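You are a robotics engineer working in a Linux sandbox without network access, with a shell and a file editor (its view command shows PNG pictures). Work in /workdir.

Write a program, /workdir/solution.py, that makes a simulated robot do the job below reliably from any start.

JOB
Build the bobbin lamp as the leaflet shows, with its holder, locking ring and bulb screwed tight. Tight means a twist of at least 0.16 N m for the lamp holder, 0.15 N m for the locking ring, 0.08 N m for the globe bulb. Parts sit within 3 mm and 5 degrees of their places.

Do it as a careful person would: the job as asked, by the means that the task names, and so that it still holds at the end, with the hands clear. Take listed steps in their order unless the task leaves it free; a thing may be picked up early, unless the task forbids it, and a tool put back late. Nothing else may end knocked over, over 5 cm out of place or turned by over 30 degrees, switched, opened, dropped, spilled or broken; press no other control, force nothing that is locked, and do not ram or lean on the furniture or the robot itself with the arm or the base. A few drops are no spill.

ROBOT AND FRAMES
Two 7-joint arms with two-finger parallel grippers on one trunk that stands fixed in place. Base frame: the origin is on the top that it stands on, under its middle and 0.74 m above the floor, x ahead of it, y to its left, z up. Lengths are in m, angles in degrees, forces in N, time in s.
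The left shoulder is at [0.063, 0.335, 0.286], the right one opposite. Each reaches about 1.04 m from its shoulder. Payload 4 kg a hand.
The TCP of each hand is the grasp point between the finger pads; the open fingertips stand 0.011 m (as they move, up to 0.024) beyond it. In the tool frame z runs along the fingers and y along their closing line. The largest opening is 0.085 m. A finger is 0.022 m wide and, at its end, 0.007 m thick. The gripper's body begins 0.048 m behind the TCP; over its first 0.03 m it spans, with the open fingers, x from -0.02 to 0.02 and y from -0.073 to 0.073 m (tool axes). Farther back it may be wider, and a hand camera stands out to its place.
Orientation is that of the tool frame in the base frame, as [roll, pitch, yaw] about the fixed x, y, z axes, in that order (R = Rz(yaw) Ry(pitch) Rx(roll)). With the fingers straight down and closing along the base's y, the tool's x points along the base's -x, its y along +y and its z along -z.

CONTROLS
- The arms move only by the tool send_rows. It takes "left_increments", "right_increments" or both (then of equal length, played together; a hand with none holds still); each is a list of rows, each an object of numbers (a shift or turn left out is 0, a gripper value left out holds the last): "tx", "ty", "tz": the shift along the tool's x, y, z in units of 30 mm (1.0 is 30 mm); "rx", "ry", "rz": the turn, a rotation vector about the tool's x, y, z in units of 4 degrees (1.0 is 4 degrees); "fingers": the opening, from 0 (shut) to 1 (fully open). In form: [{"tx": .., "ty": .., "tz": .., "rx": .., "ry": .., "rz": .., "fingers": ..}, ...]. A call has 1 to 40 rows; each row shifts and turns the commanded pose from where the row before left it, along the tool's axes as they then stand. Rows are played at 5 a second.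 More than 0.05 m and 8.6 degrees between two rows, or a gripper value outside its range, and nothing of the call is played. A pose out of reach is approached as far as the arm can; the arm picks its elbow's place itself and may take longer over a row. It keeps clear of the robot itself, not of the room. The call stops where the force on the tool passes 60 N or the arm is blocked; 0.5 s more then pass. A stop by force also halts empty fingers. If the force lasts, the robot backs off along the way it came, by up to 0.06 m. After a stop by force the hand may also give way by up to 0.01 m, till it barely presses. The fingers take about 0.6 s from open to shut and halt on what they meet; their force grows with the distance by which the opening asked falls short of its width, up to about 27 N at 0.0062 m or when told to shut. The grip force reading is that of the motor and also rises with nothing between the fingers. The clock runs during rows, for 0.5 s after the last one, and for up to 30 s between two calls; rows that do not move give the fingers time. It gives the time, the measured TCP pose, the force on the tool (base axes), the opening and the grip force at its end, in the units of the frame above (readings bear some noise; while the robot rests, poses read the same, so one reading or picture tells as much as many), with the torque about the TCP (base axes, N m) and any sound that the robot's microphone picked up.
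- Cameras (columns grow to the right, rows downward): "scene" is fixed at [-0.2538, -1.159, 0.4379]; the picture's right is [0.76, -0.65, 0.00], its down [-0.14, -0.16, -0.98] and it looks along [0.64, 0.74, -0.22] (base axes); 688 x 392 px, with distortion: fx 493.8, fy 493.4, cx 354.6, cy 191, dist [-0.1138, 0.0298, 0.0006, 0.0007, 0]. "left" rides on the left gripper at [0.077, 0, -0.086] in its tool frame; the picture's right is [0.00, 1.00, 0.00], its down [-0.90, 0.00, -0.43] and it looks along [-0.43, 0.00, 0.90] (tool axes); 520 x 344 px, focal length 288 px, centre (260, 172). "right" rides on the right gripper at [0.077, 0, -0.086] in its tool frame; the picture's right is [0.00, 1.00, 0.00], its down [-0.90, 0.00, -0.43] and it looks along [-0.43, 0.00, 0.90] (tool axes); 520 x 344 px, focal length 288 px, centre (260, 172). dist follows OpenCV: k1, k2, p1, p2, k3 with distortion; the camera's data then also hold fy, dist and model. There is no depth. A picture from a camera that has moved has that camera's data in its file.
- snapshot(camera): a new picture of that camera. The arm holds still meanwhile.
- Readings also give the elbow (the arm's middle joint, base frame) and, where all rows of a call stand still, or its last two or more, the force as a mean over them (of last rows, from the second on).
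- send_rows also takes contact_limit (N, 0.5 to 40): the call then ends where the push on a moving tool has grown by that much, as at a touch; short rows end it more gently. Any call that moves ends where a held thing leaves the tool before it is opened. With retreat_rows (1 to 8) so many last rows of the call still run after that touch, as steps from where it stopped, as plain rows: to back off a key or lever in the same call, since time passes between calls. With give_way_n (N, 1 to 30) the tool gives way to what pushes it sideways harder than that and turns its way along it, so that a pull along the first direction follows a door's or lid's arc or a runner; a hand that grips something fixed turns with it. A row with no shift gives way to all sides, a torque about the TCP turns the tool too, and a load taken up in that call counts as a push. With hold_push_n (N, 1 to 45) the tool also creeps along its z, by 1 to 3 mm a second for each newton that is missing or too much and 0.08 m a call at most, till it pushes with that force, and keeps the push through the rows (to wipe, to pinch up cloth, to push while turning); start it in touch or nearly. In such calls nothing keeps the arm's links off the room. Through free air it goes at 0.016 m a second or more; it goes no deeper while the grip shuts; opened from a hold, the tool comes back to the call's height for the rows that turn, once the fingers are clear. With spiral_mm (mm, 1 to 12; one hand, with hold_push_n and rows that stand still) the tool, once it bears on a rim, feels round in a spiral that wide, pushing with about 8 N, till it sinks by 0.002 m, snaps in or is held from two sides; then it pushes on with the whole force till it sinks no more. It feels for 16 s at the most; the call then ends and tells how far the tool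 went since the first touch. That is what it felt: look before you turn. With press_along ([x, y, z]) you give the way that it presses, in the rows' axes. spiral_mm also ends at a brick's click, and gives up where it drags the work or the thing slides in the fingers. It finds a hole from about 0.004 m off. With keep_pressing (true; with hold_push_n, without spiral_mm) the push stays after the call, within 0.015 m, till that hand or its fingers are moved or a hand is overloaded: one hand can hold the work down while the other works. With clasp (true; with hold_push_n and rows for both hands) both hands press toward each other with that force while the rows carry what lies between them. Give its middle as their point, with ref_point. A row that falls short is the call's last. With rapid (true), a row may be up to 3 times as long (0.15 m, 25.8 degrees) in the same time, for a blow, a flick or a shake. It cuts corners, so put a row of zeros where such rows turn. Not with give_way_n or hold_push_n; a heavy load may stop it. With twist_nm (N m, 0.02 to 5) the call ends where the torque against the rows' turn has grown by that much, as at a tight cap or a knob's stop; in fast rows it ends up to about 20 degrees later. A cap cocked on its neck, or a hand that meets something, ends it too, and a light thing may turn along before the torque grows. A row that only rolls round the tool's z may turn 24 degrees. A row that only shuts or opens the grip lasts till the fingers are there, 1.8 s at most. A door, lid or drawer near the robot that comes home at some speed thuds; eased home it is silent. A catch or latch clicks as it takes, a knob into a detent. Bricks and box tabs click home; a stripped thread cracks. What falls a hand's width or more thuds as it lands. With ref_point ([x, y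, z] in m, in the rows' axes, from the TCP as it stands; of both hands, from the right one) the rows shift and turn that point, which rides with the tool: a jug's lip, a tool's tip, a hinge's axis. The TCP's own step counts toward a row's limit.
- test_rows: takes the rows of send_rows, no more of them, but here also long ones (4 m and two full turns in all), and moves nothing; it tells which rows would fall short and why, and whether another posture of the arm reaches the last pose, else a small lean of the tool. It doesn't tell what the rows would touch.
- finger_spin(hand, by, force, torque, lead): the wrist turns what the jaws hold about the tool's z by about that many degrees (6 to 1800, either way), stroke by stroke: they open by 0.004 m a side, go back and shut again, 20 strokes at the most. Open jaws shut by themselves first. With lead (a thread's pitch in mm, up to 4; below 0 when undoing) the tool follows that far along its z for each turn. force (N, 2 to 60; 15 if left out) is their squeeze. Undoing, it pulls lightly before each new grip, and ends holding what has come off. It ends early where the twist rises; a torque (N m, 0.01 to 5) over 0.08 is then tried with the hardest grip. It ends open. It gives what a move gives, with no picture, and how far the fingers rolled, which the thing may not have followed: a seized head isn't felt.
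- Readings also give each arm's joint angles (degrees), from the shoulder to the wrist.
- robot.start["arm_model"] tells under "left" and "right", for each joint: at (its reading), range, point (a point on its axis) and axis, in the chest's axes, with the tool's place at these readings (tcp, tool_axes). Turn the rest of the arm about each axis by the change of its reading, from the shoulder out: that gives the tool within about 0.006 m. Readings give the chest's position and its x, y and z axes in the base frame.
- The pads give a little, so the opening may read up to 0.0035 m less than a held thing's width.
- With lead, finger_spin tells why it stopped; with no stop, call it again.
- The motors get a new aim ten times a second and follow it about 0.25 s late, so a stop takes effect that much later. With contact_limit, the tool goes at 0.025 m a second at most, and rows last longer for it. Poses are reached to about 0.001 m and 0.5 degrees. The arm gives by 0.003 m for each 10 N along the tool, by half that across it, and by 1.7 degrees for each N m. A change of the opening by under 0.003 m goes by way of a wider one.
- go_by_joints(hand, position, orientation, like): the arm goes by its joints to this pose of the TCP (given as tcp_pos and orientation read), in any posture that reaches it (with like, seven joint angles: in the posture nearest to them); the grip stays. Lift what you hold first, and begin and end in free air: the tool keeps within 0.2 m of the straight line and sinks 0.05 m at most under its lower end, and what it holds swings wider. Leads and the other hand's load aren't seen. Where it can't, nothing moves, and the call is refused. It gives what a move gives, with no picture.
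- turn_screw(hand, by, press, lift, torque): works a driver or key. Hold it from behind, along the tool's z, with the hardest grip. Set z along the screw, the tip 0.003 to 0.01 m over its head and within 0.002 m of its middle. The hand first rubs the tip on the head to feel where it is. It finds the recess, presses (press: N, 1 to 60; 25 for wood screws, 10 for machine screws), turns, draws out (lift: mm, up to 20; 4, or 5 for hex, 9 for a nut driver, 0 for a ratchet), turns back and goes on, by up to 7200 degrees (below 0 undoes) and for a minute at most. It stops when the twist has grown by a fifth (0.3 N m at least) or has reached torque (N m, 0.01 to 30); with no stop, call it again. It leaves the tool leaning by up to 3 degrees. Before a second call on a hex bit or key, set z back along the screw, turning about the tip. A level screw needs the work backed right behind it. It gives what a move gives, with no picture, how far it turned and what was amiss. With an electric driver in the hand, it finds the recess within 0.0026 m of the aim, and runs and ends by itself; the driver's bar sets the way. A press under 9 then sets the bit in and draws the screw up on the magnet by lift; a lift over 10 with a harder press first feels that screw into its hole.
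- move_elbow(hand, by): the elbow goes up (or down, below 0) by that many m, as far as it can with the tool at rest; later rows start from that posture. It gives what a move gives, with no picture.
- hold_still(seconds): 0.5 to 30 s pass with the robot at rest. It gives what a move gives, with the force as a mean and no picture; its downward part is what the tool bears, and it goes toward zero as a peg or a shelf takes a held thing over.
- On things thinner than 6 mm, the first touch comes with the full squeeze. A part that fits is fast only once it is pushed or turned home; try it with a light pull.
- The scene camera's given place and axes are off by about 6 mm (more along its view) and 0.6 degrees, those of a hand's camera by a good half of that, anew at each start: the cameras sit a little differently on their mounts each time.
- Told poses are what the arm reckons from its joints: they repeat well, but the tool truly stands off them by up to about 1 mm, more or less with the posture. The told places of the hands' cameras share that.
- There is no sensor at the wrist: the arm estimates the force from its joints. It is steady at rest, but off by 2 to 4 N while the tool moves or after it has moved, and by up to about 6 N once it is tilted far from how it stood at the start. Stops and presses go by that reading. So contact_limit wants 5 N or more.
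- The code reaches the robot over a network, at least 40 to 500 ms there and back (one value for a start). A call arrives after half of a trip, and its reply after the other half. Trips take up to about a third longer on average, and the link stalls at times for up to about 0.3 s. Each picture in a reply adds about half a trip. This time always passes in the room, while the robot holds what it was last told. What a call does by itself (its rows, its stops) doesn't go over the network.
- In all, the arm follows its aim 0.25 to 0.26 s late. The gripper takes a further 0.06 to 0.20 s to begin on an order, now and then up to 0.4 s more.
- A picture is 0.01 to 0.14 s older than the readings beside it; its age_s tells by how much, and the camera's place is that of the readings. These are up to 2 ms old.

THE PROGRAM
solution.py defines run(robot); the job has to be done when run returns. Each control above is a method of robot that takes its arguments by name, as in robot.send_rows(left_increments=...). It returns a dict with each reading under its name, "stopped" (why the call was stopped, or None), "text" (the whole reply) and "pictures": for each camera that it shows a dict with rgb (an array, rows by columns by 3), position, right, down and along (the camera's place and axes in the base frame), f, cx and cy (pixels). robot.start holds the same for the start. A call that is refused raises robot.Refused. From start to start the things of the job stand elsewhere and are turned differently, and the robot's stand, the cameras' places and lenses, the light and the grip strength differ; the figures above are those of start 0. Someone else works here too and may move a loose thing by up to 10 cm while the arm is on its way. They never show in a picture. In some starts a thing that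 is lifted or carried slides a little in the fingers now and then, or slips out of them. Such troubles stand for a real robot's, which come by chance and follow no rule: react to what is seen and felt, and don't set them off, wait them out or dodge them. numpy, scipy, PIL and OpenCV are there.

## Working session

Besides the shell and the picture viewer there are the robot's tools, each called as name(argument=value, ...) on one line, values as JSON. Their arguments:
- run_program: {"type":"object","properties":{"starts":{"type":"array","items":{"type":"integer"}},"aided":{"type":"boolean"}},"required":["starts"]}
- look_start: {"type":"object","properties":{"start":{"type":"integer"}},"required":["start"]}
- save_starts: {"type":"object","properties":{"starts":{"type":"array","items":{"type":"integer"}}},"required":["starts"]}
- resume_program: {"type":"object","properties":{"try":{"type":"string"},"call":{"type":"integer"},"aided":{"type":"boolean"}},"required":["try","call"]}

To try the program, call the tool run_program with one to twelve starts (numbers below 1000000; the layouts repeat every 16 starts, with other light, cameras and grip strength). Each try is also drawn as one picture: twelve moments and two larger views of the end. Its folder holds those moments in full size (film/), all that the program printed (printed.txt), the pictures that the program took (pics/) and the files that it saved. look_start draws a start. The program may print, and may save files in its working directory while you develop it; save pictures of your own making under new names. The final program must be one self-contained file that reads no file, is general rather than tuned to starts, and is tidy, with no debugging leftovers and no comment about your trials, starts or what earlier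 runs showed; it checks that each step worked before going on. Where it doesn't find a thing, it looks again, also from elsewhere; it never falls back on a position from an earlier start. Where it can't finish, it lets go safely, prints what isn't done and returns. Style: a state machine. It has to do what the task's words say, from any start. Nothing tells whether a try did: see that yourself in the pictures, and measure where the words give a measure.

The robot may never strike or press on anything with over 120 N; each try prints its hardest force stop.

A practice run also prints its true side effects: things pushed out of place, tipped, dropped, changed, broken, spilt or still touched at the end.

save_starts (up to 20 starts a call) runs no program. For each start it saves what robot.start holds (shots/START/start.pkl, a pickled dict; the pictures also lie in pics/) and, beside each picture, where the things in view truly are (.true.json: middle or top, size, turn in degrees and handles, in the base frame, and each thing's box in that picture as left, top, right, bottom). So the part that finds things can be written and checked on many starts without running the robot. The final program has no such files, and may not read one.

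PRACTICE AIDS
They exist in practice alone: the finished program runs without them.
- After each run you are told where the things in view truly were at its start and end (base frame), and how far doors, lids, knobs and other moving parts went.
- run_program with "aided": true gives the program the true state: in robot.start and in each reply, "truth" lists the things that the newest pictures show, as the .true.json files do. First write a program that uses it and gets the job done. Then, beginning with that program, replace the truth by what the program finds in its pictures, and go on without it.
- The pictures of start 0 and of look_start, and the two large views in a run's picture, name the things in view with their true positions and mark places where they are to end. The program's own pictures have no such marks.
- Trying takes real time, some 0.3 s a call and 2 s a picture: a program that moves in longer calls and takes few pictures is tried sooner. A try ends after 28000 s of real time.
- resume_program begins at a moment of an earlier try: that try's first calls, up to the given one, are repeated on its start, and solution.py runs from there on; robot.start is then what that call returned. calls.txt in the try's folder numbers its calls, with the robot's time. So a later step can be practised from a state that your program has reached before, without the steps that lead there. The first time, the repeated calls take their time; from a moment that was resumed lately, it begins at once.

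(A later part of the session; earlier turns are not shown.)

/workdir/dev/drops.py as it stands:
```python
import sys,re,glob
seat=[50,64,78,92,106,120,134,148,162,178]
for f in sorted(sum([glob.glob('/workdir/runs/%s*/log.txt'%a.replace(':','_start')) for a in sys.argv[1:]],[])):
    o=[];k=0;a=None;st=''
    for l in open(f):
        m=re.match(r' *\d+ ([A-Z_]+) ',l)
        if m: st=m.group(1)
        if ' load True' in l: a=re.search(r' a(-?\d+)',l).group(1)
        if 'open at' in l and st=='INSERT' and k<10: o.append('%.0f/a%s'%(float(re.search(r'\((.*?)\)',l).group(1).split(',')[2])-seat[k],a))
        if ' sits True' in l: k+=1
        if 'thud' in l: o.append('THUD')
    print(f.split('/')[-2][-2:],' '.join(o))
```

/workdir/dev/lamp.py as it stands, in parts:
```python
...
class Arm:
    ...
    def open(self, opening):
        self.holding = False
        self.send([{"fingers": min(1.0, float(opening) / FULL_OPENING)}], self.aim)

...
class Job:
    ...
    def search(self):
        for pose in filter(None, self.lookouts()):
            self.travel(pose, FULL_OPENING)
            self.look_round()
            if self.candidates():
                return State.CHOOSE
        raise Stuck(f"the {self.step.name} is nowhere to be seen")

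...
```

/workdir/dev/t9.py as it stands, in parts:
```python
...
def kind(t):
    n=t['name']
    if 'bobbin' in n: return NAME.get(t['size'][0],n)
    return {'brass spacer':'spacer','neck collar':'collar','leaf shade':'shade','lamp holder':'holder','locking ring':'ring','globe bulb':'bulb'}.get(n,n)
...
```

run_program(starts=[5,28,30,31,20,25,26,38,45,44,46,47], aided=true)

```text
start 5: the program ran to its end; ended at 751 s after 296 calls; force stops 0; side effects: none; picture: runs/025_start5/film.png
truly, at the start (base frame, m): wooden bobbin middle [0.357, -0.043, 0.022], turned 69.0 degrees; brass spacer middle [0.45, -0.276, 0.024], turned 0.0 degrees; wooden bobbin middle [0.249, -0.212, 0.022], turned -43.0 degrees; brass spacer middle [0.39, -0.276, 0.024], turned 0.0 degrees; wooden bobbin middle [0.723, -0.362, 0.01], turned 97.0 degrees; brass spacer middle [0.33, -0.276, 0.024], turned 0.0 degrees; wooden bobbin middle [0.57, -0.305, 0.022], turned -101.0 degrees; brass spacer middle [0.27, -0.276, 0.024], turned 0.0 degrees; wooden bobbin middle [0.228, -0.032, 0.022], turned 162.0 degrees; neck collar middle [0.275, -0.37, 0.006], turned 11.0 degrees; leaf shade middle [0.911, -0.081, 0.061], turned -14.0 degrees; lamp holder middle [0.411, -0.137, 0.041], turned 5.0 degrees; locking ring middle [0.634, -0.295, 0.018], turned 25.0 degrees; globe bulb middle [0.739, -0.045, 0.05], turned -71.0 degrees; lamp plinth middle [0.58, -0.151, 0.103], turned 0.0 degrees; lamp board middle [0.58, -0.181, 0.015], turned 0.0 degrees
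truly, at the end (base frame, m): wooden bobbin middle [0.58, -0.151, 0.05], turned -61.0 degrees; brass spacer middle [0.58, -0.151, 0.064], turned -9.0 degrees; wooden bobbin middle [0.58, -0.152, 0.078], turned 2.0 degrees; brass spacer middle [0.581, -0.151, 0.092], turned -19.0 degrees; wooden bobbin middle [0.58, -0.152, 0.106], turned 44.0 degrees; brass spacer middle [0.58, -0.151, 0.119], turned 0.0 degrees; wooden bobbin middle [0.58, -0.151, 0.133], turned -109.0 degrees; brass spacer middle [0.58, -0.151, 0.147], turned 4.0 degrees; wooden bobbin middle [0.58, -0.152, 0.161], turned 131.0 degrees; leaf shade middle [0.58, -0.151, 0.241], turned -1.0 degrees; lamp holder middle [0.58, -0.151, 0.214], turned -4.0 degrees; locking ring middle [0.58, -0.151, 0.226], turned 55.0 degrees; globe bulb middle [0.58, -0.151, 0.263], turned -65.0 degrees; lamp leaflet middle [0.585, 0.206, 0.133], turned -8.0 degrees; lamp plinth middle [0.58, -0.151, 0.103], turned -3.0 degrees
The lamp is built.

start 28: the program ran to its end; ended at 757 s after 293 calls; force stops 0; side effects: none; picture: runs/025_start28/film.png
truly, at the start (base frame, m): wooden bobbin middle [0.46, -0.02, 0.018], turned -68.0 degrees; brass spacer middle [0.45, -0.276, 0.024], turned 0.0 degrees; wooden bobbin middle [0.195, -0.163, 0.022], turned -99.0 degrees; brass spacer middle [0.39, -0.276, 0.024], turned 0.0 degrees; wooden bobbin middle [0.296, -0.117, 0.022], turned 58.0 degrees; brass spacer middle [0.33, -0.276, 0.024], turned 0.0 degrees; wooden bobbin middle [0.516, -0.353, 0.01], turned -147.0 degrees; brass spacer middle [0.27, -0.276, 0.024], turned 0.0 degrees; wooden bobbin middle [0.405, -0.328, 0.022], turned -71.0 degrees; neck collar middle [0.212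, -0.105, 0.018], turned -55.0 degrees; leaf shade middle [0.92, -0.064, 0.06], turned -99.0 degrees; lamp holder middle [0.582, -0.33, 0.041], turned 108.0 degrees; locking ring middle [0.824, -0.258, 0.018], turned -95.0 degrees; globe bulb middle [0.536, -0.046, 0.05], turned 102.0 degrees; lamp leaflet middle [0.561, 0.142, 0.133], turned 6.0 degrees; lamp board middle [0.58, -0.181, 0.015], turned 0.0 degrees
truly, at the end (base frame, m): wooden bobbin middle [0.58, -0.152, 0.05], turned -52.0 degrees; brass spacer middle [0.58, -0.151, 0.064], turned 2.0 degrees; wooden bobbin middle [0.58, -0.151, 0.078], turned -88.0 degrees; brass spacer middle [0.58, -0.151, 0.092], turned 10.0 degrees; wooden bobbin middle [0.58, -0.151, 0.106], turned 40.0 degrees; brass spacer middle [0.58, -0.152, 0.119], turned 10.0 degrees; wooden bobbin middle [0.58, -0.151, 0.133], turned 142.0 degrees; brass spacer middle [0.58, -0.151, 0.147], turned -9.0 degrees; wooden bobbin middle [0.579, -0.151, 0.161], turned -78.0 degrees; leaf shade middle [0.58, -0.151, 0.241], turned -73.0 degrees; lamp holder middle [0.58, -0.151, 0.214], turned 108.0 degrees; globe bulb middle [0.58, -0.151, 0.263], turned 118.0 degrees; lamp leaflet middle [0.561, 0.142, 0.133], turned 6.0 degrees; lamp plinth middle [0.58, -0.151, 0.103], turned -3.0 degrees
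The lamp is built.

start 30: the program ran to its end; ended at 772 s after 308 calls; force stops 0; side effects: none; picture: runs/025_start30/film.png
truly, at the start (base frame, m): wooden bobbin middle [0.311, -0.086, 0.022], turned 20.0 degrees; brass spacer middle [0.45, -0.276, 0.024], turned 0.0 degrees; wooden bobbin middle [0.42, -0.328, 0.022], turned -94.0 degrees; brass spacer middle [0.39, -0.276, 0.024], turned 0.0 degrees; wooden bobbin middle [0.638, -0.012, 0.015], turned 85.0 degrees; brass spacer middle [0.33, -0.276, 0.024], turned 0.0 degrees; wooden bobbin middle [0.514, -0.045, 0.022], turned 178.0 degrees; brass spacer middle [0.27, -0.276, 0.024], turned 0.0 degrees; wooden bobbin middle [0.189, -0.081, 0.022], turned 99.0 degrees; neck collar middle [0.381, -0.037, 0.018], turned -160.0 degrees; leaf shade middle [0.964, -0.174, 0.061], turned -73.0 degrees; lamp holder middle [0.748, -0.076, 0.041], turned -21.0 degrees; locking ring middle [0.538, -0.301, 0.018], turned 51.0 degrees; globe bulb middle [0.466, -0.171, 0.05], turned 177.0 degrees; lamp leaflet middle [0.699, 0.163, 0.133], turned -11.0 degrees; lamp plinth middle [0.58, -0.151, 0.103], turned 0.0 degrees
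truly, at the end (base frame, m): wooden bobbin middle [0.58, -0.151, 0.05], turned -60.0 degrees; brass spacer middle [0.58, -0.15, 0.064], turned 58.0 degrees; wooden bobbin middle [0.58, -0.151, 0.078], turned -80.0 degrees; brass spacer middle [0.58, -0.15, 0.092], turned 9.0 degrees; wooden bobbin middle [0.579, -0.15, 0.106], turned 46.0 degrees; brass spacer middle [0.58, -0.151, 0.119], turned -17.0 degrees; wooden bobbin middle [0.58, -0.15, 0.133], turned -179.0 degrees; brass spacer middle [0.58, -0.15, 0.147], turned 50.0 degrees; wooden bobbin middle [0.58, -0.15, 0.161], turned 41.0 degrees; neck collar middle [0.58, -0.15, 0.177], turned -169.0 degrees; leaf shade middle [0.58, -0.151, 0.241], turned -45.0 degrees; lamp holder middle [0.58, -0.151, 0.214], turned -28.0 degrees; locking ring middle [0.58, -0.151, 0.226], turned 128.0 degrees; globe bulb middle [0.58, -0.151, 0.263], turned -36.0 degrees; lamp plinth middle [0.58, -0.151, 0.103], turned -3.0 degrees
blue bobbin: it slipped out of the fingers
The lamp is built.

start 31: the program ran to its end; ended at 762 s after 293 calls; force stops 0; side effects: none; picture: runs/025_start31/film.png
truly, at the start (base frame, m): wooden bobbin middle [0.398, -0.016, 0.016], turned -175.0 degrees; brass spacer middle [0.45, -0.276, 0.024], turned 0.0 degrees; wooden bobbin middle [0.225, -0.117, 0.022], turned 64.0 degrees; brass spacer middle [0.39, -0.276, 0.024], turned 0.0 degrees; wooden bobbin middle [0.212, -0.264, 0.022], turned -45.0 degrees; brass spacer middle [0.33, -0.276, 0.024], turned 0.0 degrees; wooden bobbin middle [0.361, -0.09, 0.022], turned -8.0 degrees; brass spacer middle [0.27, -0.276, 0.024], turned 0.0 degrees; wooden bobbin middle [0.244, -0.02, 0.016], turned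 41.0 degrees; neck collar middle [0.556, -0.053, 0.018], turned -20.0 degrees; leaf shade middle [0.958, -0.074, 0.058], turned -149.0 degrees; lamp holder middle [0.872, -0.321, 0.041], turned -155.0 degrees; locking ring middle [0.62, -0.263, 0.018], turned -150.0 degrees; globe bulb middle [0.528, -0.289, 0.05], turned -32.0 degrees; lamp leaflet middle [0.541, 0.169, 0.133], turned -12.0 degrees; lamp board middle [0.58, -0.181, 0.015], turned 0.0 degrees
truly, at the end (base frame, m): wooden bobbin middle [0.58, -0.151, 0.05], turned 23.0 degrees; brass spacer middle [0.58, -0.151, 0.064], turned 17.0 degrees; wooden bobbin middle [0.58, -0.15, 0.078], turned 42.0 degrees; brass spacer middle [0.581, -0.151, 0.092], turned 8.0 degrees; wooden bobbin middle [0.58, -0.152, 0.106], turned -4.0 degrees; brass spacer middle [0.581, -0.15, 0.119], turned -20.0 degrees; wooden bobbin middle [0.58, -0.151, 0.133], turned -20.0 degrees; brass spacer middle [0.58, -0.151, 0.147], turned 5.0 degrees; wooden bobbin middle [0.581, -0.151, 0.161], turned -21.0 degrees; neck collar middle [0.58, -0.15, 0.177], turned -78.0 degrees; leaf shade middle [0.58, -0.151, 0.241], turned -61.0 degrees; locking ring middle [0.58, -0.151, 0.226], turned -37.0 degrees; globe bulb middle [0.58, -0.151, 0.263], turned 64.0 degrees; lamp leaflet middle [0.541, 0.169, 0.133], turned -12.0 degrees; lamp plinth middle [0.58, -0.151, 0.103], turned -3.0 degrees
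The lamp is built.

start 20: the program ran to its end; ended at 776 s after 312 calls; force stops 0; side effects: none; picture: runs/025_start20/film.png
truly, at the start (base frame, m): wooden bobbin middle [0.188, -0.208, 0.022], turned -171.0 degrees; brass spacer middle [0.45, -0.276, 0.024], turned 0.0 degrees; wooden bobbin middle [0.588, -0.052, 0.022], turned -3.0 degrees; brass spacer middle [0.39, -0.276, 0.024], turned 0.0 degrees; wooden bobbin middle [0.692, -0.145, 0.022], turned 89.0 degrees; brass spacer middle [0.33, -0.276, 0.024], turned 0.0 degrees; wooden bobbin middle [0.535, -0.289, 0.022], turned -81.0 degrees; brass spacer middle [0.27, -0.276, 0.024], turned 0.0 degrees; wooden bobbin middle [0.247, -0.056, 0.022], turned 69.0 degrees; neck collar middle [0.648, -0.058, 0.018], turned 108.0 degrees; leaf shade middle [0.972, -0.097, 0.059], turned -9.0 degrees; lamp holder middle [0.6, -0.285, 0.041], turned -2.0 degrees; locking ring middle [0.925, -0.247, 0.018], turned -49.0 degrees; globe bulb middle [0.621, -0.353, 0.038], turned -71.0 degrees; lamp leaflet middle [0.553, 0.161, 0.133], turned 2.0 degrees; lamp plinth middle [0.58, -0.151, 0.103], turned 0.0 degrees
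truly, at the end (base frame, m): wooden bobbin middle [0.581, -0.152, 0.05], turned 65.0 degrees; brass spacer middle [0.58, -0.151, 0.064], turned 9.0 degrees; wooden bobbin middle [0.58, -0.151, 0.078], turned -69.0 degrees; brass spacer middle [0.58, -0.151, 0.092], turned 17.0 degrees; wooden bobbin middle [0.58, -0.151, 0.106], turned 137.0 degrees; brass spacer middle [0.581, -0.151, 0.119], turned 8.0 degrees; wooden bobbin middle [0.581, -0.152, 0.133], turned 18.0 degrees; brass spacer middle [0.58, -0.151, 0.147], turned 5.0 degrees; wooden bobbin middle [0.581, -0.152, 0.161], turned 63.0 degrees; neck collar middle [0.58, -0.152, 0.177], turned 102.0 degrees; leaf shade middle [0.58, -0.151, 0.241], turned 61.0 degrees; lamp holder middle [0.58, -0.151, 0.214], turned 0.0 degrees; globe bulb middle [0.58, -0.151, 0.263], turned -42.0 degrees; lamp leaflet middle [0.553, 0.161, 0.133], turned 2.0 degrees; lamp plinth middle [0.58, -0.151, 0.103], turned -3.0 degrees
The lamp is built.

start 25: the program ran to its end; ended at 712 s after 291 calls; force stops 0; side effects: none; picture: runs/025_start25/film.png
truly, at the start (base frame, m): wooden bobbin middle [0.182, -0.212, 0.022], turned 38.0 degrees; brass spacer middle [0.45, -0.276, 0.024], turned 0.0 degrees; wooden bobbin middle [0.54, -0.022, 0.018], turned -65.0 degrees; brass spacer middle [0.39, -0.276, 0.024], turned 0.0 degrees; wooden bobbin middle [0.604, -0.27, 0.022], turned 154.0 degrees; brass spacer middle [0.33, -0.276, 0.024], turned 0.0 degrees; wooden bobbin middle [0.331, -0.146, 0.022], turned -101.0 degrees; brass spacer middle [0.27, -0.276, 0.024], turned 0.0 degrees; wooden bobbin middle [0.517, -0.249, 0.022], turned -140.0 degrees; neck collar middle [0.6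, -0.367, 0.006], turned 68.0 degrees; leaf shade middle [0.973, -0.11, 0.061], turned -107.0 degrees; lamp holder middle [0.701, -0.316, 0.041], turned -19.0 degrees; locking ring middle [0.789, -0.152, 0.018], turned -74.0 degrees; globe bulb middle [0.737, -0.043, 0.05], turned -7.0 degrees; lamp plinth middle [0.58, -0.151, 0.103], turned 0.0 degrees; lamp leaflet middle [0.58, 0.172, 0.133], turned 6.0 degrees
truly, at the end (base frame, m): wooden bobbin middle [0.58, -0.151, 0.05], turned -83.0 degrees; brass spacer middle [0.579, -0.151, 0.064], turned 0.0 degrees; wooden bobbin middle [0.58, -0.15, 0.078], turned -128.0 degrees; brass spacer middle [0.579, -0.151, 0.092], turned 13.0 degrees; wooden bobbin middle [0.58, -0.151, 0.106], turned 139.0 degrees; brass spacer middle [0.579, -0.151, 0.119], turned 3.0 degrees; wooden bobbin middle [0.58, -0.15, 0.133], turned -108.0 degrees; brass spacer middle [0.58, -0.151, 0.147], turned 50.0 degrees; wooden bobbin middle [0.58, -0.151, 0.161], turned -158.0 degrees; neck collar middle [0.58, -0.15, 0.177], turned 71.0 degrees; leaf shade middle [0.58, -0.151, 0.241], turned -20.0 degrees; lamp holder middle [0.58, -0.151, 0.214], turned -17.0 degrees; locking ring middle [0.58, -0.151, 0.226], turned -89.0 degrees; globe bulb middle [0.58, -0.151, 0.263], turned -1.0 degrees; lamp leaflet middle [0.58, 0.172, 0.133], turned 6.0 degrees; lamp plinth middle [0.58, -0.151, 0.103], turned -3.0 degrees
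The lamp is built.

start 26: the program ran to its end; ended at 784 s after 301 calls; force stops 0; side effects: none; picture: runs/025_start26/film.png
truly, at the start (base frame, m): wooden bobbin middle [0.398, -0.075, 0.022], turned -68.0 degrees; brass spacer middle [0.45, -0.276, 0.024], turned 0.0 degrees; wooden bobbin middle [0.185, -0.295, 0.022], turned -76.0 degrees; brass spacer middle [0.39, -0.276, 0.024], turned 0.0 degrees; wooden bobbin middle [0.64, -0.038, 0.022], turned 107.0 degrees; brass spacer middle [0.33, -0.276, 0.024], turned 0.0 degrees; wooden bobbin middle [0.48, -0.015, 0.015], turned 128.0 degrees; brass spacer middle [0.27, -0.276, 0.024], turned 0.0 degrees; wooden bobbin middle [0.24, -0.189, 0.022], turned 136.0 degrees; neck collar middle [0.46, -0.318, 0.018], turned -93.0 degrees; leaf shade middle [0.932, -0.121, 0.061], turned -85.0 degrees; lamp holder middle [0.485, -0.109, 0.041], turned -93.0 degrees; locking ring middle [0.733, -0.265, 0.018], turned -139.0 degrees; globe bulb middle [0.788, -0.148, 0.05], turned -85.0 degrees; lamp leaflet middle [0.693, 0.158, 0.133], turned 8.0 degrees; lamp plinth middle [0.58, -0.151, 0.103], turned 0.0 degrees
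truly, at the end (base frame, m): wooden bobbin middle [0.579, -0.151, 0.05], turned -169.0 degrees; wooden bobbin middle [0.579, -0.151, 0.078], turned -138.0 degrees; brass spacer middle [0.581, -0.151, 0.092], turned 15.0 degrees; wooden bobbin middle [0.581, -0.151, 0.106], turned 105.0 degrees; brass spacer middle [0.579, -0.15, 0.119], turned 9.0 degrees; wooden bobbin middle [0.58, -0.15, 0.133], turned -4.0 degrees; brass spacer middle [0.579, -0.151, 0.147], turned 50.0 degrees; wooden bobbin middle [0.58, -0.151, 0.161], turned 175.0 degrees; leaf shade middle [0.58, -0.151, 0.241], turned -65.0 degrees; lamp holder middle [0.58, -0.151, 0.214], turned -101.0 degrees; locking ring middle [0.58, -0.151, 0.226], turned -144.0 degrees; globe bulb middle [0.58, -0.151, 0.263], turned -70.0 degrees; lamp plinth middle [0.58, -0.151, 0.103], turned -3.0 degrees
The lamp is built.

start 38: the program ran to its end; ended at 777 s after 305 calls; force stops 0; side effects: none; picture: runs/025_start38/film.png
truly, at the start (base frame, m): wooden bobbin middle [0.187, -0.244, 0.022], turned 160.0 degrees; brass spacer middle [0.45, -0.276, 0.024], turned 0.0 degrees; wooden bobbin middle [0.372, -0.074, 0.022], turned -98.0 degrees; brass spacer middle [0.39, -0.276, 0.024], turned 0.0 degrees; wooden bobbin middle [0.464, -0.208, 0.022], turned -27.0 degrees; brass spacer middle [0.33, -0.276, 0.024], turned 0.0 degrees; wooden bobbin middle [0.469, -0.111, 0.022], turned 108.0 degrees; brass spacer middle [0.27, -0.276, 0.024], turned 0.0 degrees; wooden bobbin middle [0.367, -0.172, 0.022], turned -175.0 degrees; neck collar middle [0.249, -0.235, 0.018], turned 83.0 degrees; leaf shade middle [0.9, -0.241, 0.061], turned 117.0 degrees; lamp holder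 middle [0.602, -0.365, 0.029], turned -180.0 degrees; locking ring middle [0.682, -0.027, 0.016], turned 150.0 degrees; globe bulb middle [0.528, -0.317, 0.05], turned 179.0 degrees; lamp leaflet middle [0.653, 0.147, 0.133], turned 0.0 degrees; lamp plinth middle [0.58, -0.151, 0.103], turned 0.0 degrees
truly, at the end (base frame, m): wooden bobbin middle [0.58, -0.15, 0.05], turned 66.0 degrees; brass spacer middle [0.581, -0.151, 0.064], turned 12.0 degrees; wooden bobbin middle [0.581, -0.151, 0.078], turned -108.0 degrees; brass spacer middle [0.581, -0.151, 0.092], turned 8.0 degrees; wooden bobbin middle [0.581, -0.15, 0.106], turned -19.0 degrees; brass spacer middle [0.58, -0.15, 0.119], turned 4.0 degrees; wooden bobbin middle [0.58, -0.15, 0.133], turned 101.0 degrees; brass spacer middle [0.58, -0.151, 0.147], turned -10.0 degrees; wooden bobbin middle [0.58, -0.15, 0.161], turned 177.0 degrees; leaf shade middle [0.58, -0.151, 0.241], turned 153.0 degrees; lamp holder middle [0.58, -0.151, 0.214], turned -177.0 degrees; locking ring middle [0.58, -0.151, 0.226], turned 66.0 degrees; globe bulb middle [0.58, -0.151, 0.263], turned -136.0 degrees; lamp plinth middle [0.58, -0.151, 0.103], turned -3.0 degrees; lamp leaflet middle [0.653, 0.147, 0.133], turned 0.0 degrees
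The lamp is built.

start 45: the program ran to its end; ended at 818 s after 306 calls; force stops 0; side effects: none; picture: runs/025_start45/film.png
truly, at the start (base frame, m): wooden bobbin middle [0.172, -0.273, 0.019], turned -9.0 degrees; brass spacer middle [0.45, -0.276, 0.024], turned 0.0 degrees; wooden bobbin middle [0.391, -0.1, 0.022], turned -5.0 degrees; brass spacer middle [0.39, -0.276, 0.024], turned 0.0 degrees; wooden bobbin middle [0.488, -0.341, 0.017], turned 0.0 degrees; brass spacer middle [0.33, -0.276, 0.024], turned 0.0 degrees; wooden bobbin middle [0.302, -0.036, 0.022], turned -13.0 degrees; brass spacer middle [0.27, -0.276, 0.024], turned 0.0 degrees; wooden bobbin middle [0.181, -0.109, 0.022], turned 5.0 degrees; neck collar middle [0.636, -0.317, 0.018], turned 50.0 degrees; leaf shade middle [0.903, -0.272, 0.061], turned -131.0 degrees; lamp holder middle [0.524, 0.043, 0.019], turned -1.0 degrees; locking ring middle [0.69, -0.153, 0.018], turned -109.0 degrees; globe bulb middle [0.537, -0.274, 0.05], turned 22.0 degrees; lamp leaflet middle [0.632, 0.19, 0.133], turned 11.0 degrees; lamp plinth middle [0.58, -0.151, 0.103], turned 0.0 degrees
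truly, at the end (base frame, m): wooden bobbin middle [0.58, -0.151, 0.05], turned -108.0 degrees; brass spacer middle [0.58, -0.15, 0.064], turned 12.0 degrees; wooden bobbin middle [0.58, -0.152, 0.078], turned -31.0 degrees; brass spacer middle [0.58, -0.151, 0.092], turned 8.0 degrees; wooden bobbin middle [0.58, -0.151, 0.106], turned 64.0 degrees; brass spacer middle [0.58, -0.151, 0.119], turned 13.0 degrees; wooden bobbin middle [0.579, -0.151, 0.133], turned -30.0 degrees; brass spacer middle [0.579, -0.151, 0.147], turned 62.0 degrees; wooden bobbin middle [0.58, -0.151, 0.161], turned -45.0 degrees; neck collar middle [0.58, -0.151, 0.177], turned 41.0 degrees; leaf shade middle [0.58, -0.151, 0.241], turned -111.0 degrees; lamp holder middle [0.58, -0.151, 0.214], turned 18.0 degrees; locking ring middle [0.58, -0.151, 0.226], turned -121.0 degrees; globe bulb middle [0.58, -0.151, 0.263], turned 44.0 degrees; lamp leaflet middle [0.632, 0.19, 0.133], turned 11.0 degrees; lamp plinth middle [0.58, -0.151, 0.103], turned -3.0 degrees
The lamp is built.

start 44: the program ran to its end; ended at 814 s after 298 calls; force stops 0; side effects: none; picture: runs/025_start44/film.png
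truly, at the start (base frame, m): wooden bobbin middle [0.46, -0.02, 0.018], turned -68.0 degrees; brass spacer middle [0.45, -0.276, 0.024], turned 0.0 degrees; wooden bobbin middle [0.195, -0.163, 0.022], turned -99.0 degrees; brass spacer middle [0.39, -0.276, 0.024], turned 0.0 degrees; wooden bobbin middle [0.296, -0.117, 0.022], turned 58.0 degrees; brass spacer middle [0.33, -0.276, 0.024], turned 0.0 degrees; wooden bobbin middle [0.516, -0.353, 0.01], turned -147.0 degrees; brass spacer middle [0.27, -0.276, 0.024], turned 0.0 degrees; wooden bobbin middle [0.405, -0.328, 0.022], turned -71.0 degrees; neck collar middle [0.212, -0.105, 0.018], turned -55.0 degrees; leaf shade middle [0.92, -0.064, 0.06], turned -99.0 degrees; lamp holder middle [0.582, -0.33, 0.041], turned 108.0 degrees; locking ring middle [0.824, -0.258, 0.018], turned -95.0 degrees; globe bulb middle [0.536, -0.046, 0.05], turned 102.0 degrees; lamp leaflet middle [0.561, 0.142, 0.133], turned 6.0 degrees; lamp plinth middle [0.58, -0.151, 0.103], turned 0.0 degrees
truly, at the end (base frame, m): wooden bobbin middle [0.58, -0.151, 0.05], turned -60.0 degrees; brass spacer middle [0.58, -0.151, 0.064], turned 42.0 degrees; wooden bobbin middle [0.58, -0.151, 0.078], turned -93.0 degrees; brass spacer middle [0.581, -0.151, 0.092], turned -13.0 degrees; wooden bobbin middle [0.58, -0.151, 0.106], turned 40.0 degrees; brass spacer middle [0.58, -0.151, 0.119], turned 0.0 degrees; wooden bobbin middle [0.58, -0.151, 0.133], turned 119.0 degrees; brass spacer middle [0.58, -0.151, 0.147], turned -1.0 degrees; wooden bobbin middle [0.58, -0.151, 0.161], turned -70.0 degrees; leaf shade middle [0.58, -0.151, 0.241], turned -71.0 degrees; lamp holder middle [0.58, -0.151, 0.214], turned 109.0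 degrees; globe bulb middle [0.58, -0.151, 0.263], turned 105.0 degrees; lamp leaflet middle [0.561, 0.142, 0.133], turned 6.0 degrees; lamp plinth middle [0.58, -0.151, 0.103], turned -3.0 degrees
green bobbin: it does not go on
The lamp is built.

start 46: the program ran to its end; ended at 785 s after 290 calls; force stops 0; side effects: none; picture: runs/025_start46/film.png
truly, at the start (base frame, m): wooden bobbin middle [0.311, -0.086, 0.022], turned 20.0 degrees; brass spacer middle [0.45, -0.276, 0.024], turned 0.0 degrees; wooden bobbin middle [0.42, -0.328, 0.022], turned -94.0 degrees; brass spacer middle [0.39, -0.276, 0.024], turned 0.0 degrees; wooden bobbin middle [0.638, -0.012, 0.015], turned 85.0 degrees; brass spacer middle [0.33, -0.276, 0.024], turned 0.0 degrees; wooden bobbin middle [0.514, -0.045, 0.022], turned 178.0 degrees; brass spacer middle [0.27, -0.276, 0.024], turned 0.0 degrees; wooden bobbin middle [0.189, -0.081, 0.022], turned 99.0 degrees; neck collar middle [0.381, -0.037, 0.018], turned -160.0 degrees; leaf shade middle [0.964, -0.174, 0.061], turned -73.0 degrees; lamp holder middle [0.748, -0.076, 0.041], turned -21.0 degrees; locking ring middle [0.538, -0.301, 0.018], turned 51.0 degrees; globe bulb middle [0.466, -0.171, 0.05], turned 177.0 degrees; lamp leaflet middle [0.699, 0.163, 0.133], turned -11.0 degrees; lamp plinth middle [0.58, -0.151, 0.103], turned 0.0 degrees
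truly, at the end (base frame, m): wooden bobbin middle [0.58, -0.151, 0.05], turned -115.0 degrees; brass spacer middle [0.579, -0.151, 0.064], turned 77.0 degrees; wooden bobbin middle [0.58, -0.151, 0.078], turned -107.0 degrees; brass spacer middle [0.58, -0.151, 0.092], turned -7.0 degrees; wooden bobbin middle [0.58, -0.151, 0.106], turned -17.0 degrees; brass spacer middle [0.579, -0.151, 0.119], turned 13.0 degrees; wooden bobbin middle [0.579, -0.15, 0.133], turned 180.0 degrees; brass spacer middle [0.58, -0.15, 0.147], turned 4.0 degrees; wooden bobbin middle [0.579, -0.15, 0.161], turned 62.0 degrees; neck collar middle [0.579, -0.15, 0.177], turned -168.0 degrees; leaf shade middle [0.58, -0.151, 0.241], turned -39.0 degrees; lamp holder middle [0.58, -0.151, 0.214], turned -28.0 degrees; locking ring middle [0.58, -0.151, 0.226], turned 122.0 degrees; globe bulb middle [0.58, -0.151, 0.263], turned -39.0 degrees; lamp plinth middle [0.58, -0.151, 0.103], turned -3.0 degrees
The lamp is built.

start 47: the program ran to its end; ended at 814 s after 305 calls; force stops 0; side effects: none; picture: runs/025_start47/film.png
truly, at the start (base frame, m): wooden bobbin middle [0.398, -0.015, 0.016], turned -175.0 degrees; brass spacer middle [0.45, -0.276, 0.024], turned 0.0 degrees; wooden bobbin middle [0.225, -0.117, 0.022], turned 64.0 degrees; brass spacer middle [0.39, -0.276, 0.024], turned 0.0 degrees; wooden bobbin middle [0.212, -0.264, 0.022], turned -45.0 degrees; brass spacer middle [0.33, -0.276, 0.024], turned 0.0 degrees; wooden bobbin middle [0.361, -0.09, 0.022], turned -8.0 degrees; brass spacer middle [0.27, -0.276, 0.024], turned 0.0 degrees; wooden bobbin middle [0.244, -0.02, 0.016], turned 41.0 degrees; neck collar middle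 [0.556, -0.053, 0.018], turned -20.0 degrees; leaf shade middle [0.958, -0.074, 0.058], turned -149.0 degrees; lamp holder middle [0.872, -0.321, 0.041], turned -155.0 degrees; locking ring middle [0.62, -0.263, 0.018], turned -150.0 degrees; globe bulb middle [0.528, -0.289, 0.05], turned -32.0 degrees; lamp leaflet middle [0.541, 0.169, 0.133], turned -12.0 degrees; lamp plinth middle [0.58, -0.151, 0.103], turned 0.0 degrees
truly, at the end (base frame, m): wooden bobbin middle [0.579, -0.151, 0.05], turned 116.0 degrees; brass spacer middle [0.579, -0.151, 0.064], turned -18.0 degrees; wooden bobbin middle [0.579, -0.151, 0.078], turned 42.0 degrees; brass spacer middle [0.579, -0.151, 0.092], turned 12.0 degrees; wooden bobbin middle [0.58, -0.151, 0.106], turned -3.0 degrees; brass spacer middle [0.58, -0.151, 0.119], turned -18.0 degrees; wooden bobbin middle [0.58, -0.151, 0.133], turned -18.0 degrees; brass spacer middle [0.579, -0.151, 0.147], turned 4.0 degrees; wooden bobbin middle [0.579, -0.151, 0.161], turned -16.0 degrees; neck collar middle [0.58, -0.15, 0.177], turned -73.0 degrees; leaf shade middle [0.58, -0.151, 0.241], turned -72.0 degrees; locking ring middle [0.58, -0.151, 0.226], turned 159.0 degrees; globe bulb middle [0.58, -0.151, 0.263], turned 63.0 degrees; lamp leaflet middle [0.541, 0.169, 0.133], turned -12.0 degrees; lamp plinth middle [0.58, -0.151, 0.103], turned -3.0 degrees
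cream bobbin: it slipped out of the fingers
The lamp is built.
```

```bash
cd /workdir
cp dev/lamp.py dev/lamp_025.py
cat > dev/odd.py <<'EOF'
# anomalies per run
import sys,re,glob
for f in sorted(sum([glob.glob('/workdir/runs/%s*/log.txt'%a.replace(':','_start')) for a in sys.argv[1:]],[])):
    o=[];kind='';st='';rolled=[];sp=0;mins=1;minl=1;last=None;worst=0
    for l in open(f):
        m=re.match(r' *\d+ ([A-Z_]+) (\w*) #(\d+)',l)
        if m:
            prev=st;st,kind,n=m.groups()
            if st in('SEARCH','SET_DOWN','RECOVER','GIVE_UP') or (st=='APPROACH' and prev!='CHOOSE') or (st=='CARRY' and prev!='GRASP'): o.append('%s<%s:%s#%s'%(st.lower(),prev.lower(),kind[:3],n))
        if 'FAILED' in l: o.append('!'+l.split('FAILED')[1].strip())
        if 'heard' in l: o.append(re.search(r'heard: \w+',l).group(0)+':'+kind[:3])
        if 'out of reach' in l and 'move_elbow' not in l: o.append('reach:'+kind[:3])
        if 'REFUSED' in l or 'Traceback' in l or 'sits False' in l or 'load False' in l: o.append(l.strip()[:50])
        if 'rolled' in l: rolled.append(re.search(r'rolled: (\S+?)\.',l).group(1))
        if 'first touch' in l: sp+=1
        if 'sits True' in l: mins=min(mins,float(re.search(r' o([\d.]+)',l).group(1)))
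        if 'load True' in l: minl=min(minl,float(re.search(r' s([\d.]+)',l).group(1)))
    print(f.split('/')[-2].split('start')[1],'roll',','.join(rolled),'spirals',sp,'minsit',mins,'minload',minl,'|',' '.join(o))
EOF
python dev/odd.py 025; python dev/drops.py 025 | cut -c1-70; for s in 5 20 25 26 28 30 31 38 44 45 46 47; do awk '/INSERT shade/{f=1} /CHECK shade/{f=0} f' runs/025_start$s/log.txt | grep "bring\|load\|open" | sed 's/ *[0-9]* *\(#[0-9]*\)\? //; s/to 256.0//; s/ a-[0-9]* err([^)]*)//; s/w[0-9.]*$//' | tr '\n' ' '; echo; done
```

```text
20 roll 900,141,2,731,2,721,2 spirals 2 minsit 0.65 minload 0.66 | approach<close_in:gre#130 approach<approach:gre#132 set_down<carry:rin#258 search<set_down:rin#262
25 roll 900,144,1,731,1,721,1 spirals 1 minsit 0.65 minload 0.74 | 
26 roll 900,143,1,682,2,721,2 spirals 0 minsit 0.6 minload 0.53 | search<choose:cre#53 approach<approach:gre#129 approach<close_in:pin#173 approach<approach:pin#175
28 roll 900,144,2,723,1,710,2 spirals 4 minsit 0.59 minload 0.67 | 
30 roll 900,180,2,720,1,711,2 spirals 4 minsit 0.58 minload 0.51 | approach<close_in:blu#22 recover<grasp:blu#31 !it slipped out of the fingers search<recover:blu#33
31 roll 900,143,1,716,2,720,1 spirals 3 minsit 0.64 minload 0.67 | 
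38 roll 900,144,2,682,2,721,1 spirals 4 minsit 0.66 minload 0.71 | set_down<carry:rin#250 search<set_down:rin#254
44 roll 900,140,2,730,2,710,2 spirals 6 minsit 0.59 minload 0.7 | !it does not go on carry<insert:gre#143
45 roll 790,280,2,721,2,717,2 spirals 0 minsit 0.62 minload 0.69 | 81    #35 sits False (0.0,0.0,0.0) o0.00 v0.00 f0. set_down<carry:rin#252 search<set_down:rin#256
46 roll 900,143,1,721,2,710,2 spirals 3 minsit 0.6 minload 0.33 | 
47 roll 900,143,2,715,1,721,1 spirals 1 minsit 0.62 minload 0.68 | recover<grasp:cre#63 !it slipped out of the fingers search<recover:cre#65
5 roll 900,144,1,731,2,721,1 spirals 4 minsit 0.6 minload 0.68 | approach<close_in:blu#22 approach<approach:blu#24
20 40/a30 68/a-2 57/a-13 35/a-1 27/a-10 8/a8 0/a-1 3/a8 1/a9 -3/a-10
25 40/a30 68/a-3 20/a-24 40/a-3 29/a-9 11/a8 1/a9 7/a19 1/a-1 0/a-10
26 42/a30 67/a-1 12/a32 39/a-1 27/a-11 12/a8 1/a-25 6/a19 0/a18 1/a2
28 44/a29 63/a-2 56/a20 40/a-3 28/a10 12/a9 29/a-19 4/a8 -2/a1 0/a10
30 39/a30 68/a-2 53/a-1 40/a-2 1/a-24 10/a8 -2/a-8 6/a19 1/a9 2/a2
31 38/a-37 65/a-2 56/a9 35/a-1 25/a19 10/a8 -1/a-0 6/a8 1/a-24 0/a-0
38 39/a30 66/a-2 56/a-1 35/a-3 26/a-1 11/a8 -0/a-1 4/a7 1/a-1 3/a10
44 42/a28 67/a-2 53/a19 34/a-2 28/a10 11/a8 -0/a-28 4/a8 2/a-1 -1/a10
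45 6/a57 68/a-1 56/a-0 38/a-1 2/a-25 12/a8 0/a-1 6/a19 2/a8 0/a2
46 40/a30 29/a-22 52/a10 38/a-2 2/a-27 11/a8 0/a-8 5/a8 1/a9 1/a2
47 41/a-34 68/a-2 56/a9 40/a-2 28/a19 10/a8 0/a-1 3/a8 1/a-24 2/a-11
t5 42/a30 63/a-2 52/a20 40/a-2 24/a-9 10/a8 -1/a-9 5/a8 0/a-0 1/a10
bring (-0.3,0.0,-0.1)  F (-0.9,0.4,2.7) load True s0.83 (-31.1,-84.7,44.9) tilt 1/1  open at (-0.9,0.3,242.2) F (-2.0,0.9,2.7) 
bring (-0.1,-0.1,0.3)  F (0.8,-1.9,1.4) load True s0.81 (-37.9,-83.7,38.9) tilt 1/1  open at (-1.2,0.1,241.6) F (-0.1,-1.2,1.6) 
bring (-0.3,-0.4,-0.1)  F (3.2,0.4,0.2) load True s0.81 (-40.1,-81.8,40.1) tilt 1/1  open at (0.7,-0.8,242.2) F (4.1,-0.6,1.5) 
bring (-0.3,0.6,0.5)  F (-0.6,1.2,-1.7) load True s0.83 (-24.0,-83.1,55.9) tilt 0/0  open at (-0.4,-1.0,240.5) F (0.1,0.2,-2.9) 
bring (-0.5,0.3,-0.2)  F (-3.3,-0.7,1.9) load True s0.76 (-32.1,-82.9,49.4) tilt 1/1  open at (-0.2,0.2,242.2) F (-3.2,-0.2,2.1) 
bring (0.2,-0.1,0.8)  F (2.2,-3.8,2.6) load True s0.83 (-32.9,-81.3,50.1) tilt 2/2  open at (0.2,-1.2,241.6) F (1.8,-3.4,3.3) 
bring (-0.1,-1.5,1.1)  F (2.0,-1.9,2.3) load True s0.79 (-39.2,-82.8,39.8) tilt 1/1  open at (-0.9,-0.9,242.1) F (1.4,-2.1,2.4) 
bring (-0.3,0.5,1.4)  F (-1.6,1.1,2.8) load True s0.79 (-15.8,-82.1,58.1) tilt 1/1  open at (-0.8,-0.0,241.3) F (-1.6,1.1,2.7) 
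bring (-0.9,0.4,1.2)  F (-2.1,-2.8,2.5) load True s0.81 (-31.9,-84.7,46.3) tilt 1/1  open at (-1.5,1.0,241.2) F (-0.2,-3.8,2.1) 
bring (0.0,0.9,1.1)  F (1.2,0.1,-1.2) load True s0.79 (-22.6,-83.4,52.6) tilt 1/1  open at (-0.1,0.4,241.2) F (0.7,-0.2,0.5) 
bring (-0.1,-0.3,0.9)  F (1.6,-5.8,2.6) load True s0.74 (-29.2,-82.8,51.2) tilt 2/2  open at (0.1,0.3,242.3) F (1.4,-3.8,2.0) 
bring (0.5,-0.9,1.6)  F (4.0,-0.8,2.1) load True s0.85 (-37.9,-83.4,41.5) tilt 1/0  open at (-0.6,-0.4,242.7) F (5.0,0.3,3.8) 
```

View /workdir/runs/025_start47/film.png

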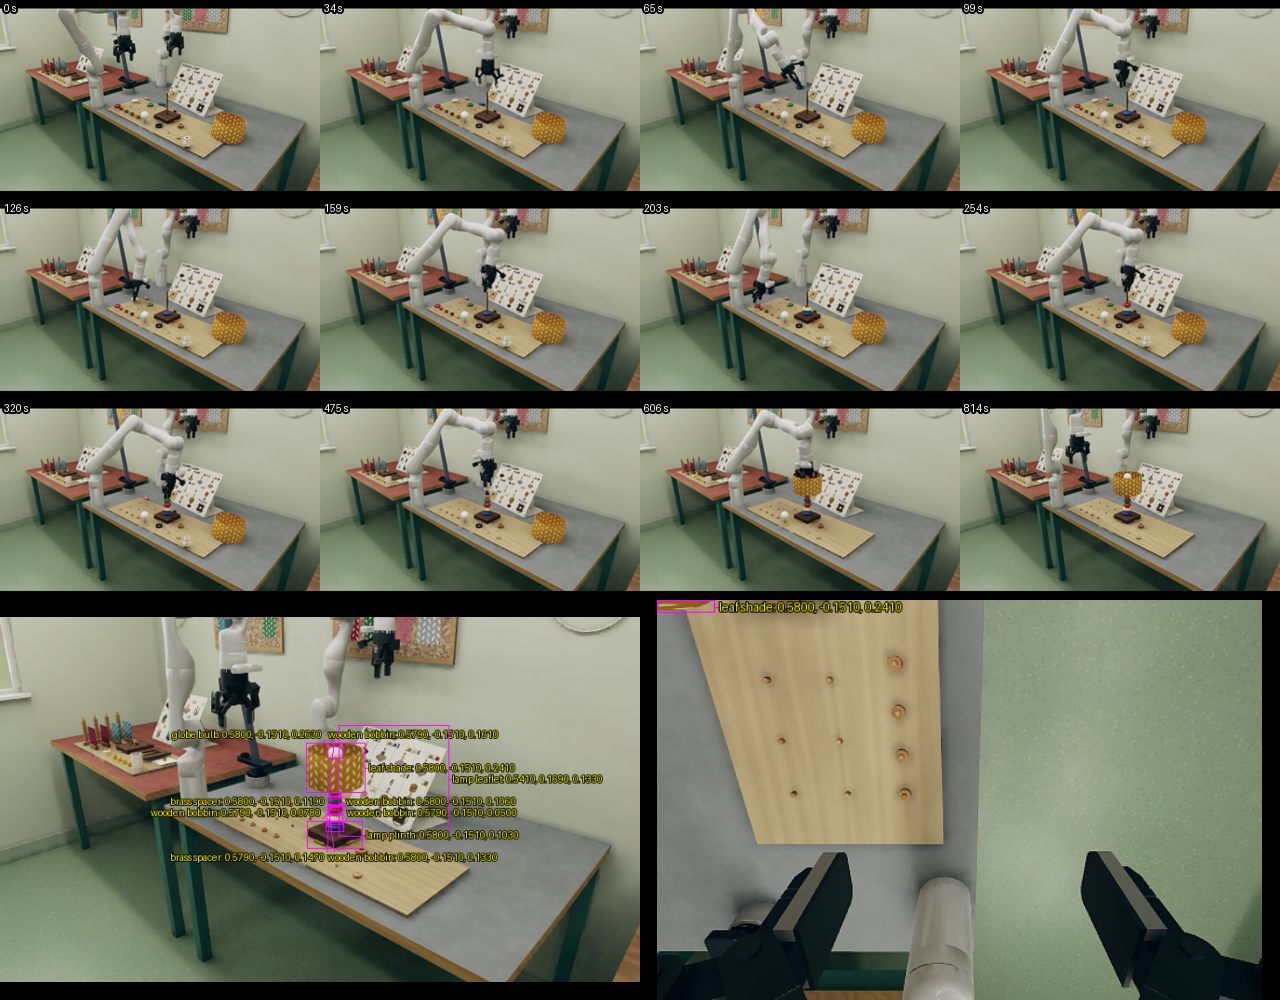

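```bash
cd /workdir && show(){ awk -v a="$2" -v n="$3" 'index($0,a){f=1} f&&c<n{print;c++}' runs/025_start$1/log.txt | cut -c1-${4:-200}; echo; }; show 30 "GRASP blue" 12; show 47 "GRASP cream" 14; show 44 "CARRY green" 22;  grep -B3 -A3 "s0.33" runs/025_start46/log.txt | cut -c1-150; echo; show 45 "CARRY blue" 14; show 26 "SURVEY" 3 400
```

```text
   59 GRASP blue #27 
   61    shut w53.8 off (0.6,0.3,0.2)
   64    #31 send_rows (313.8,-124.2,148.5) F (-1.6,0.2,-0.4) w0.0 q (41,36,2,96,-0,78,2) stopped in row 5: the held thing left the tool 
   64 RECOVER blue #31 
   64    open at (-272.3,19.8,133.8) F (-1.6,0.2,-0.4)
   66   !! FAILED it slipped out of the fingers
   67 SEARCH blue #33 
   70 CHOOSE blue #35 
   70 APPROACH blue #35 
   70    plan a30 roll-9 held(0.0,0.0,16.6) way(0.0,0.0,1.0)
   76    #37 seen True (307,-128,22) s0.83 err(-2.1,-0.1,-0.3) tilt 0/0
   76 CLOSE_IN blue #37 

  122 GRASP cream #59 q3=9
  124    shut w49.5 off (0.6,0.5,0.4)
  128    #63 send_rows (227.9,-114.7,150.3) F (-0.7,1.3,-0.5) w0.0 q (61,16,14,123,-7,52,-3) stopped in row 6: the held thing left the tool 
  128 RECOVER cream #63 q3=14
  128    open at (-354.2,34.9,135.3) F (-0.7,1.3,-0.5)
  130   !! FAILED it slipped out of the fingers
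  131 SEARCH cream #65 q3=14
  133 CHOOSE cream #67 q3=12
  133 APPROACH cream #67 q3=12
  133    plan a10 roll-0 held(0.0,0.0,14.9) way(0.0,0.0,1.0)
  138    #69 seen True (233,-123,22) s0.73 err(-0.6,0.2,0.4) tilt 0/0
  138 CLOSE_IN cream #69 q3=16
  140    #71 seen True (234,-122,23) s0.64 err(-0.2,0.5,1.0) tilt 0/0
  144 GRASP cream #72 q3=10

  258 CARRY green #135 q3=-18
  262    #137 load True s0.78 (-1.8,-0.1,19.9) a-25 err(0.0,-0.1,-1.2) tilt 5/0 w41.2
  262    post (581.5,-151.3) err(1.5,-0.3)
  262 INSERT green #137 
  265    #139 bring (-0.2,0.2,0.2) to 207.0 F (0.3,0.6,-0.2)
  268    #140 bring (-1.0,-0.4,1.1) to 199.0 F (-1.8,0.1,3.3)
  269    #141 send_rows (574.9,-155.2,218.1) F (-1.1,-0.2,1.3) w40.9 q (13,22,-2,102,-10,32,22) stopped in row 3: TOUCH 
  270    #142 send_rows (574.7,-155.2,217.7) F (1.1,0.1,1.7) w40.9 q (13,22,-2,102,-10,32,22) stopped in row 3: TOUCH 
  270   !! FAILED it does not go on
  272 CARRY green #143 
  274    #145 load True s0.80 (-1.3,-0.1,19.1) a-28 err(0.3,0.1,-1.2) tilt 3/1 w40.9
  274    post (581.3,-151.4) err(0.3,-0.4)
  274 INSERT green #145 q3=16
  277    #147 bring (0.4,0.5,0.0) to 207.0 F (0.3,-0.5,1.0)
  280    #148 bring (-0.5,0.4,2.2) to 199.0 F (-2.9,1.0,3.9)
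  287    #149 send_rows (571.0,-151.1,150.7) F (-0.6,0.4,2.8) w40.9 q (41,28,20,113,12,14,-37) the right tool went since the first touch: [-0.0013, 0.0, -0.0676] stopped in row 3: it sank and bears ag
  287    open at (-1.5,0.4,133.5) F (-0.6,0.4,2.8)
  288 CHECK green #150 q3=20
  289    #152 sits True (-0.3,0.2,0.1) o0.95 v1.00 f0.99
  289 CHOOSE spacer #152 q3=19
  289 APPROACH spacer #152 q3=19
  289    plan a10 roll-4 held(0.0,0.0,19.4) way(0.0,0.0,1.0)

  670 GRASP bulb #270 q3=-14
  671    shut w42.4 off (0.5,0.0,0.6)
  674 CARRY bulb #274 q3=-22
  686    #277 load True s0.33 (-5.2,0.5,14.8) a27 err(-2.2,6.2,-3.2) tilt 3/2 w42.0
  686    post (579.5,-150.8) err(-0.5,0.2)
  686 INSERT bulb #277 
  689    #279 bring (-0.3,-0.1,-0.2) to 298.5 F (-0.2,0.8,-0.3)

   59 CARRY blue #26 
   64    #28 load True s0.86 (0.2,0.1,14.5) a57 err(-0.2,1.1,0.9) tilt 2/4 w52.5
   64    post (579.9,-151.4) err(-0.1,-0.4)
   64 INSERT blue #28 
   67    #30 bring (0.5,0.0,-0.2) to 207.0 F (1.7,-2.2,1.8)
   69    #31 bring (0.3,0.1,0.2) to 199.0 F (2.1,-2.3,2.7)
   77    open at (0.6,-0.4,56.4) F (0.9,-5.4,2.9)
   78 CHECK blue #33 
   81    #35 sits False (0.0,0.0,0.0) o0.00 v0.00 f0.00
   87    #37 sits True (0.1,-0.8,0.4) o0.80 v1.00 f1.00
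   87 CHOOSE spacer #37 
   87 APPROACH spacer #37 
   87    plan a-0 roll12 held(0.0,0.0,19.4) way(0.0,0.0,1.0)
   91    #39 seen True (450,-277,24) s0.79 err(-0.3,-1.3,-0.1) tilt 0/0

   12 SURVEY blue #3 
   35    mount (-1.4,-0.3,-5.3,-1.3,-1.9,1.9) plinth (579.6,-150.9,0.0) rin:0.91 hol:0.89 col:0.87 spa:0.86 spa:0.84 spa:0.82 blu:0.80 bul:0.79 spa:0.78 gre:0.77 red:0.72 sha:0.68 pin:0.64 cre:0.59
   35 CHOOSE blue #17 q3=-26
```

```bash
cd /workdir && show(){ awk -v a="$2" -v n="$3" 'index($0,a){f=1} f&&c<n{print;c++}' runs/025_start$1/log.txt | cut -c1-${4:-250}; echo; }; show 46 "APPROACH bulb" 22; grep -h "load " runs/025*/log.txt | awk '{s=$5; sub("s","",s); if (s+0<0.62) print}' | cut -c1-120; cd dev;  SC=2.2 W=480 N=3 python vw.py 025:46/270,271,277 025:30/33,35,47 025:26/52,55
```

```text
  653 APPROACH bulb #265 
  653    plan a20 roll128 held(0.0,0.0,13.3) way(-0.3,0.2,0.9)
  663    #267 seen True (466,-171,65) s0.72 err(0.4,0.1,-0.0) tilt 0/0
  663 CLOSE_IN bulb #267 q3=-28
  663    plan a30 roll118 held(0.0,0.0,13.3) way(-0.4,0.3,0.9)
  666    #269 seen True (466,-171,66) s0.70 err(-0.2,0.5,0.9) tilt 0/0
  670 GRASP bulb #270 q3=-14
  671    shut w42.4 off (0.5,0.0,0.6)
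  674 CARRY bulb #274 q3=-22
  686    #277 load True s0.33 (-5.2,0.5,14.8) a27 err(-2.2,6.2,-3.2) tilt 3/2 w42.0
  686    post (579.5,-150.8) err(-0.5,0.2)
  686 INSERT bulb #277 
  689    #279 bring (-0.3,-0.1,-0.2) to 298.5 F (-0.2,0.8,-0.3)
  691    #280 bring (0.4,-0.2,-0.0) to 290.5 F (-0.2,-0.4,0.3)
  693    open at (-0.7,2.1,282.2) F (-1.5,3.2,0.0)
  694 SCREW bulb #282 
  766    #285 finger_spin (580.0,-151.2,292.6) F (-0.5,-0.2,-1.8) w61.2 q (20,34,2,61,-1,85,-36) fingers rolled: 710.0 strokes: 6 stopped: the twist at the wrist rose to the torque asked for 
  779    #287 finger_spin (580.2,-151.3,291.6) F (0.5,0.2,-1.5) w64.4 q (20,34,3,61,-2,84,-40) fingers rolled: 2.0 strokes: 2 stopped: the twist at the wrist rose to the torque asked for 
  779 CHECK bulb #287 
  780    #289 sits True (-0.9,0.2,0.4) o0.78 v1.00 f1.00
  780 CHOOSE  #289 
  780 LEAVE  #289 

  139    #66 load True s0.53 (1.6,0.2,14.7) a32 err(-1.0,-0.6,1.9) tilt 2/2 w49.3
  150    #82 load True s0.54 (1.9,0.5,14.9) a-1 err(-1.3,1.1,1.3) tilt 1/1 w49.6
  671    #293 load True s0.51 (1.8,0.4,13.5) a31 err(0.3,0.7,2.6) tilt 1/0 w42.2
  686    #277 load True s0.33 (-5.2,0.5,14.8) a27 err(-2.2,6.2,-3.2) tilt 3/2 w42.0
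```

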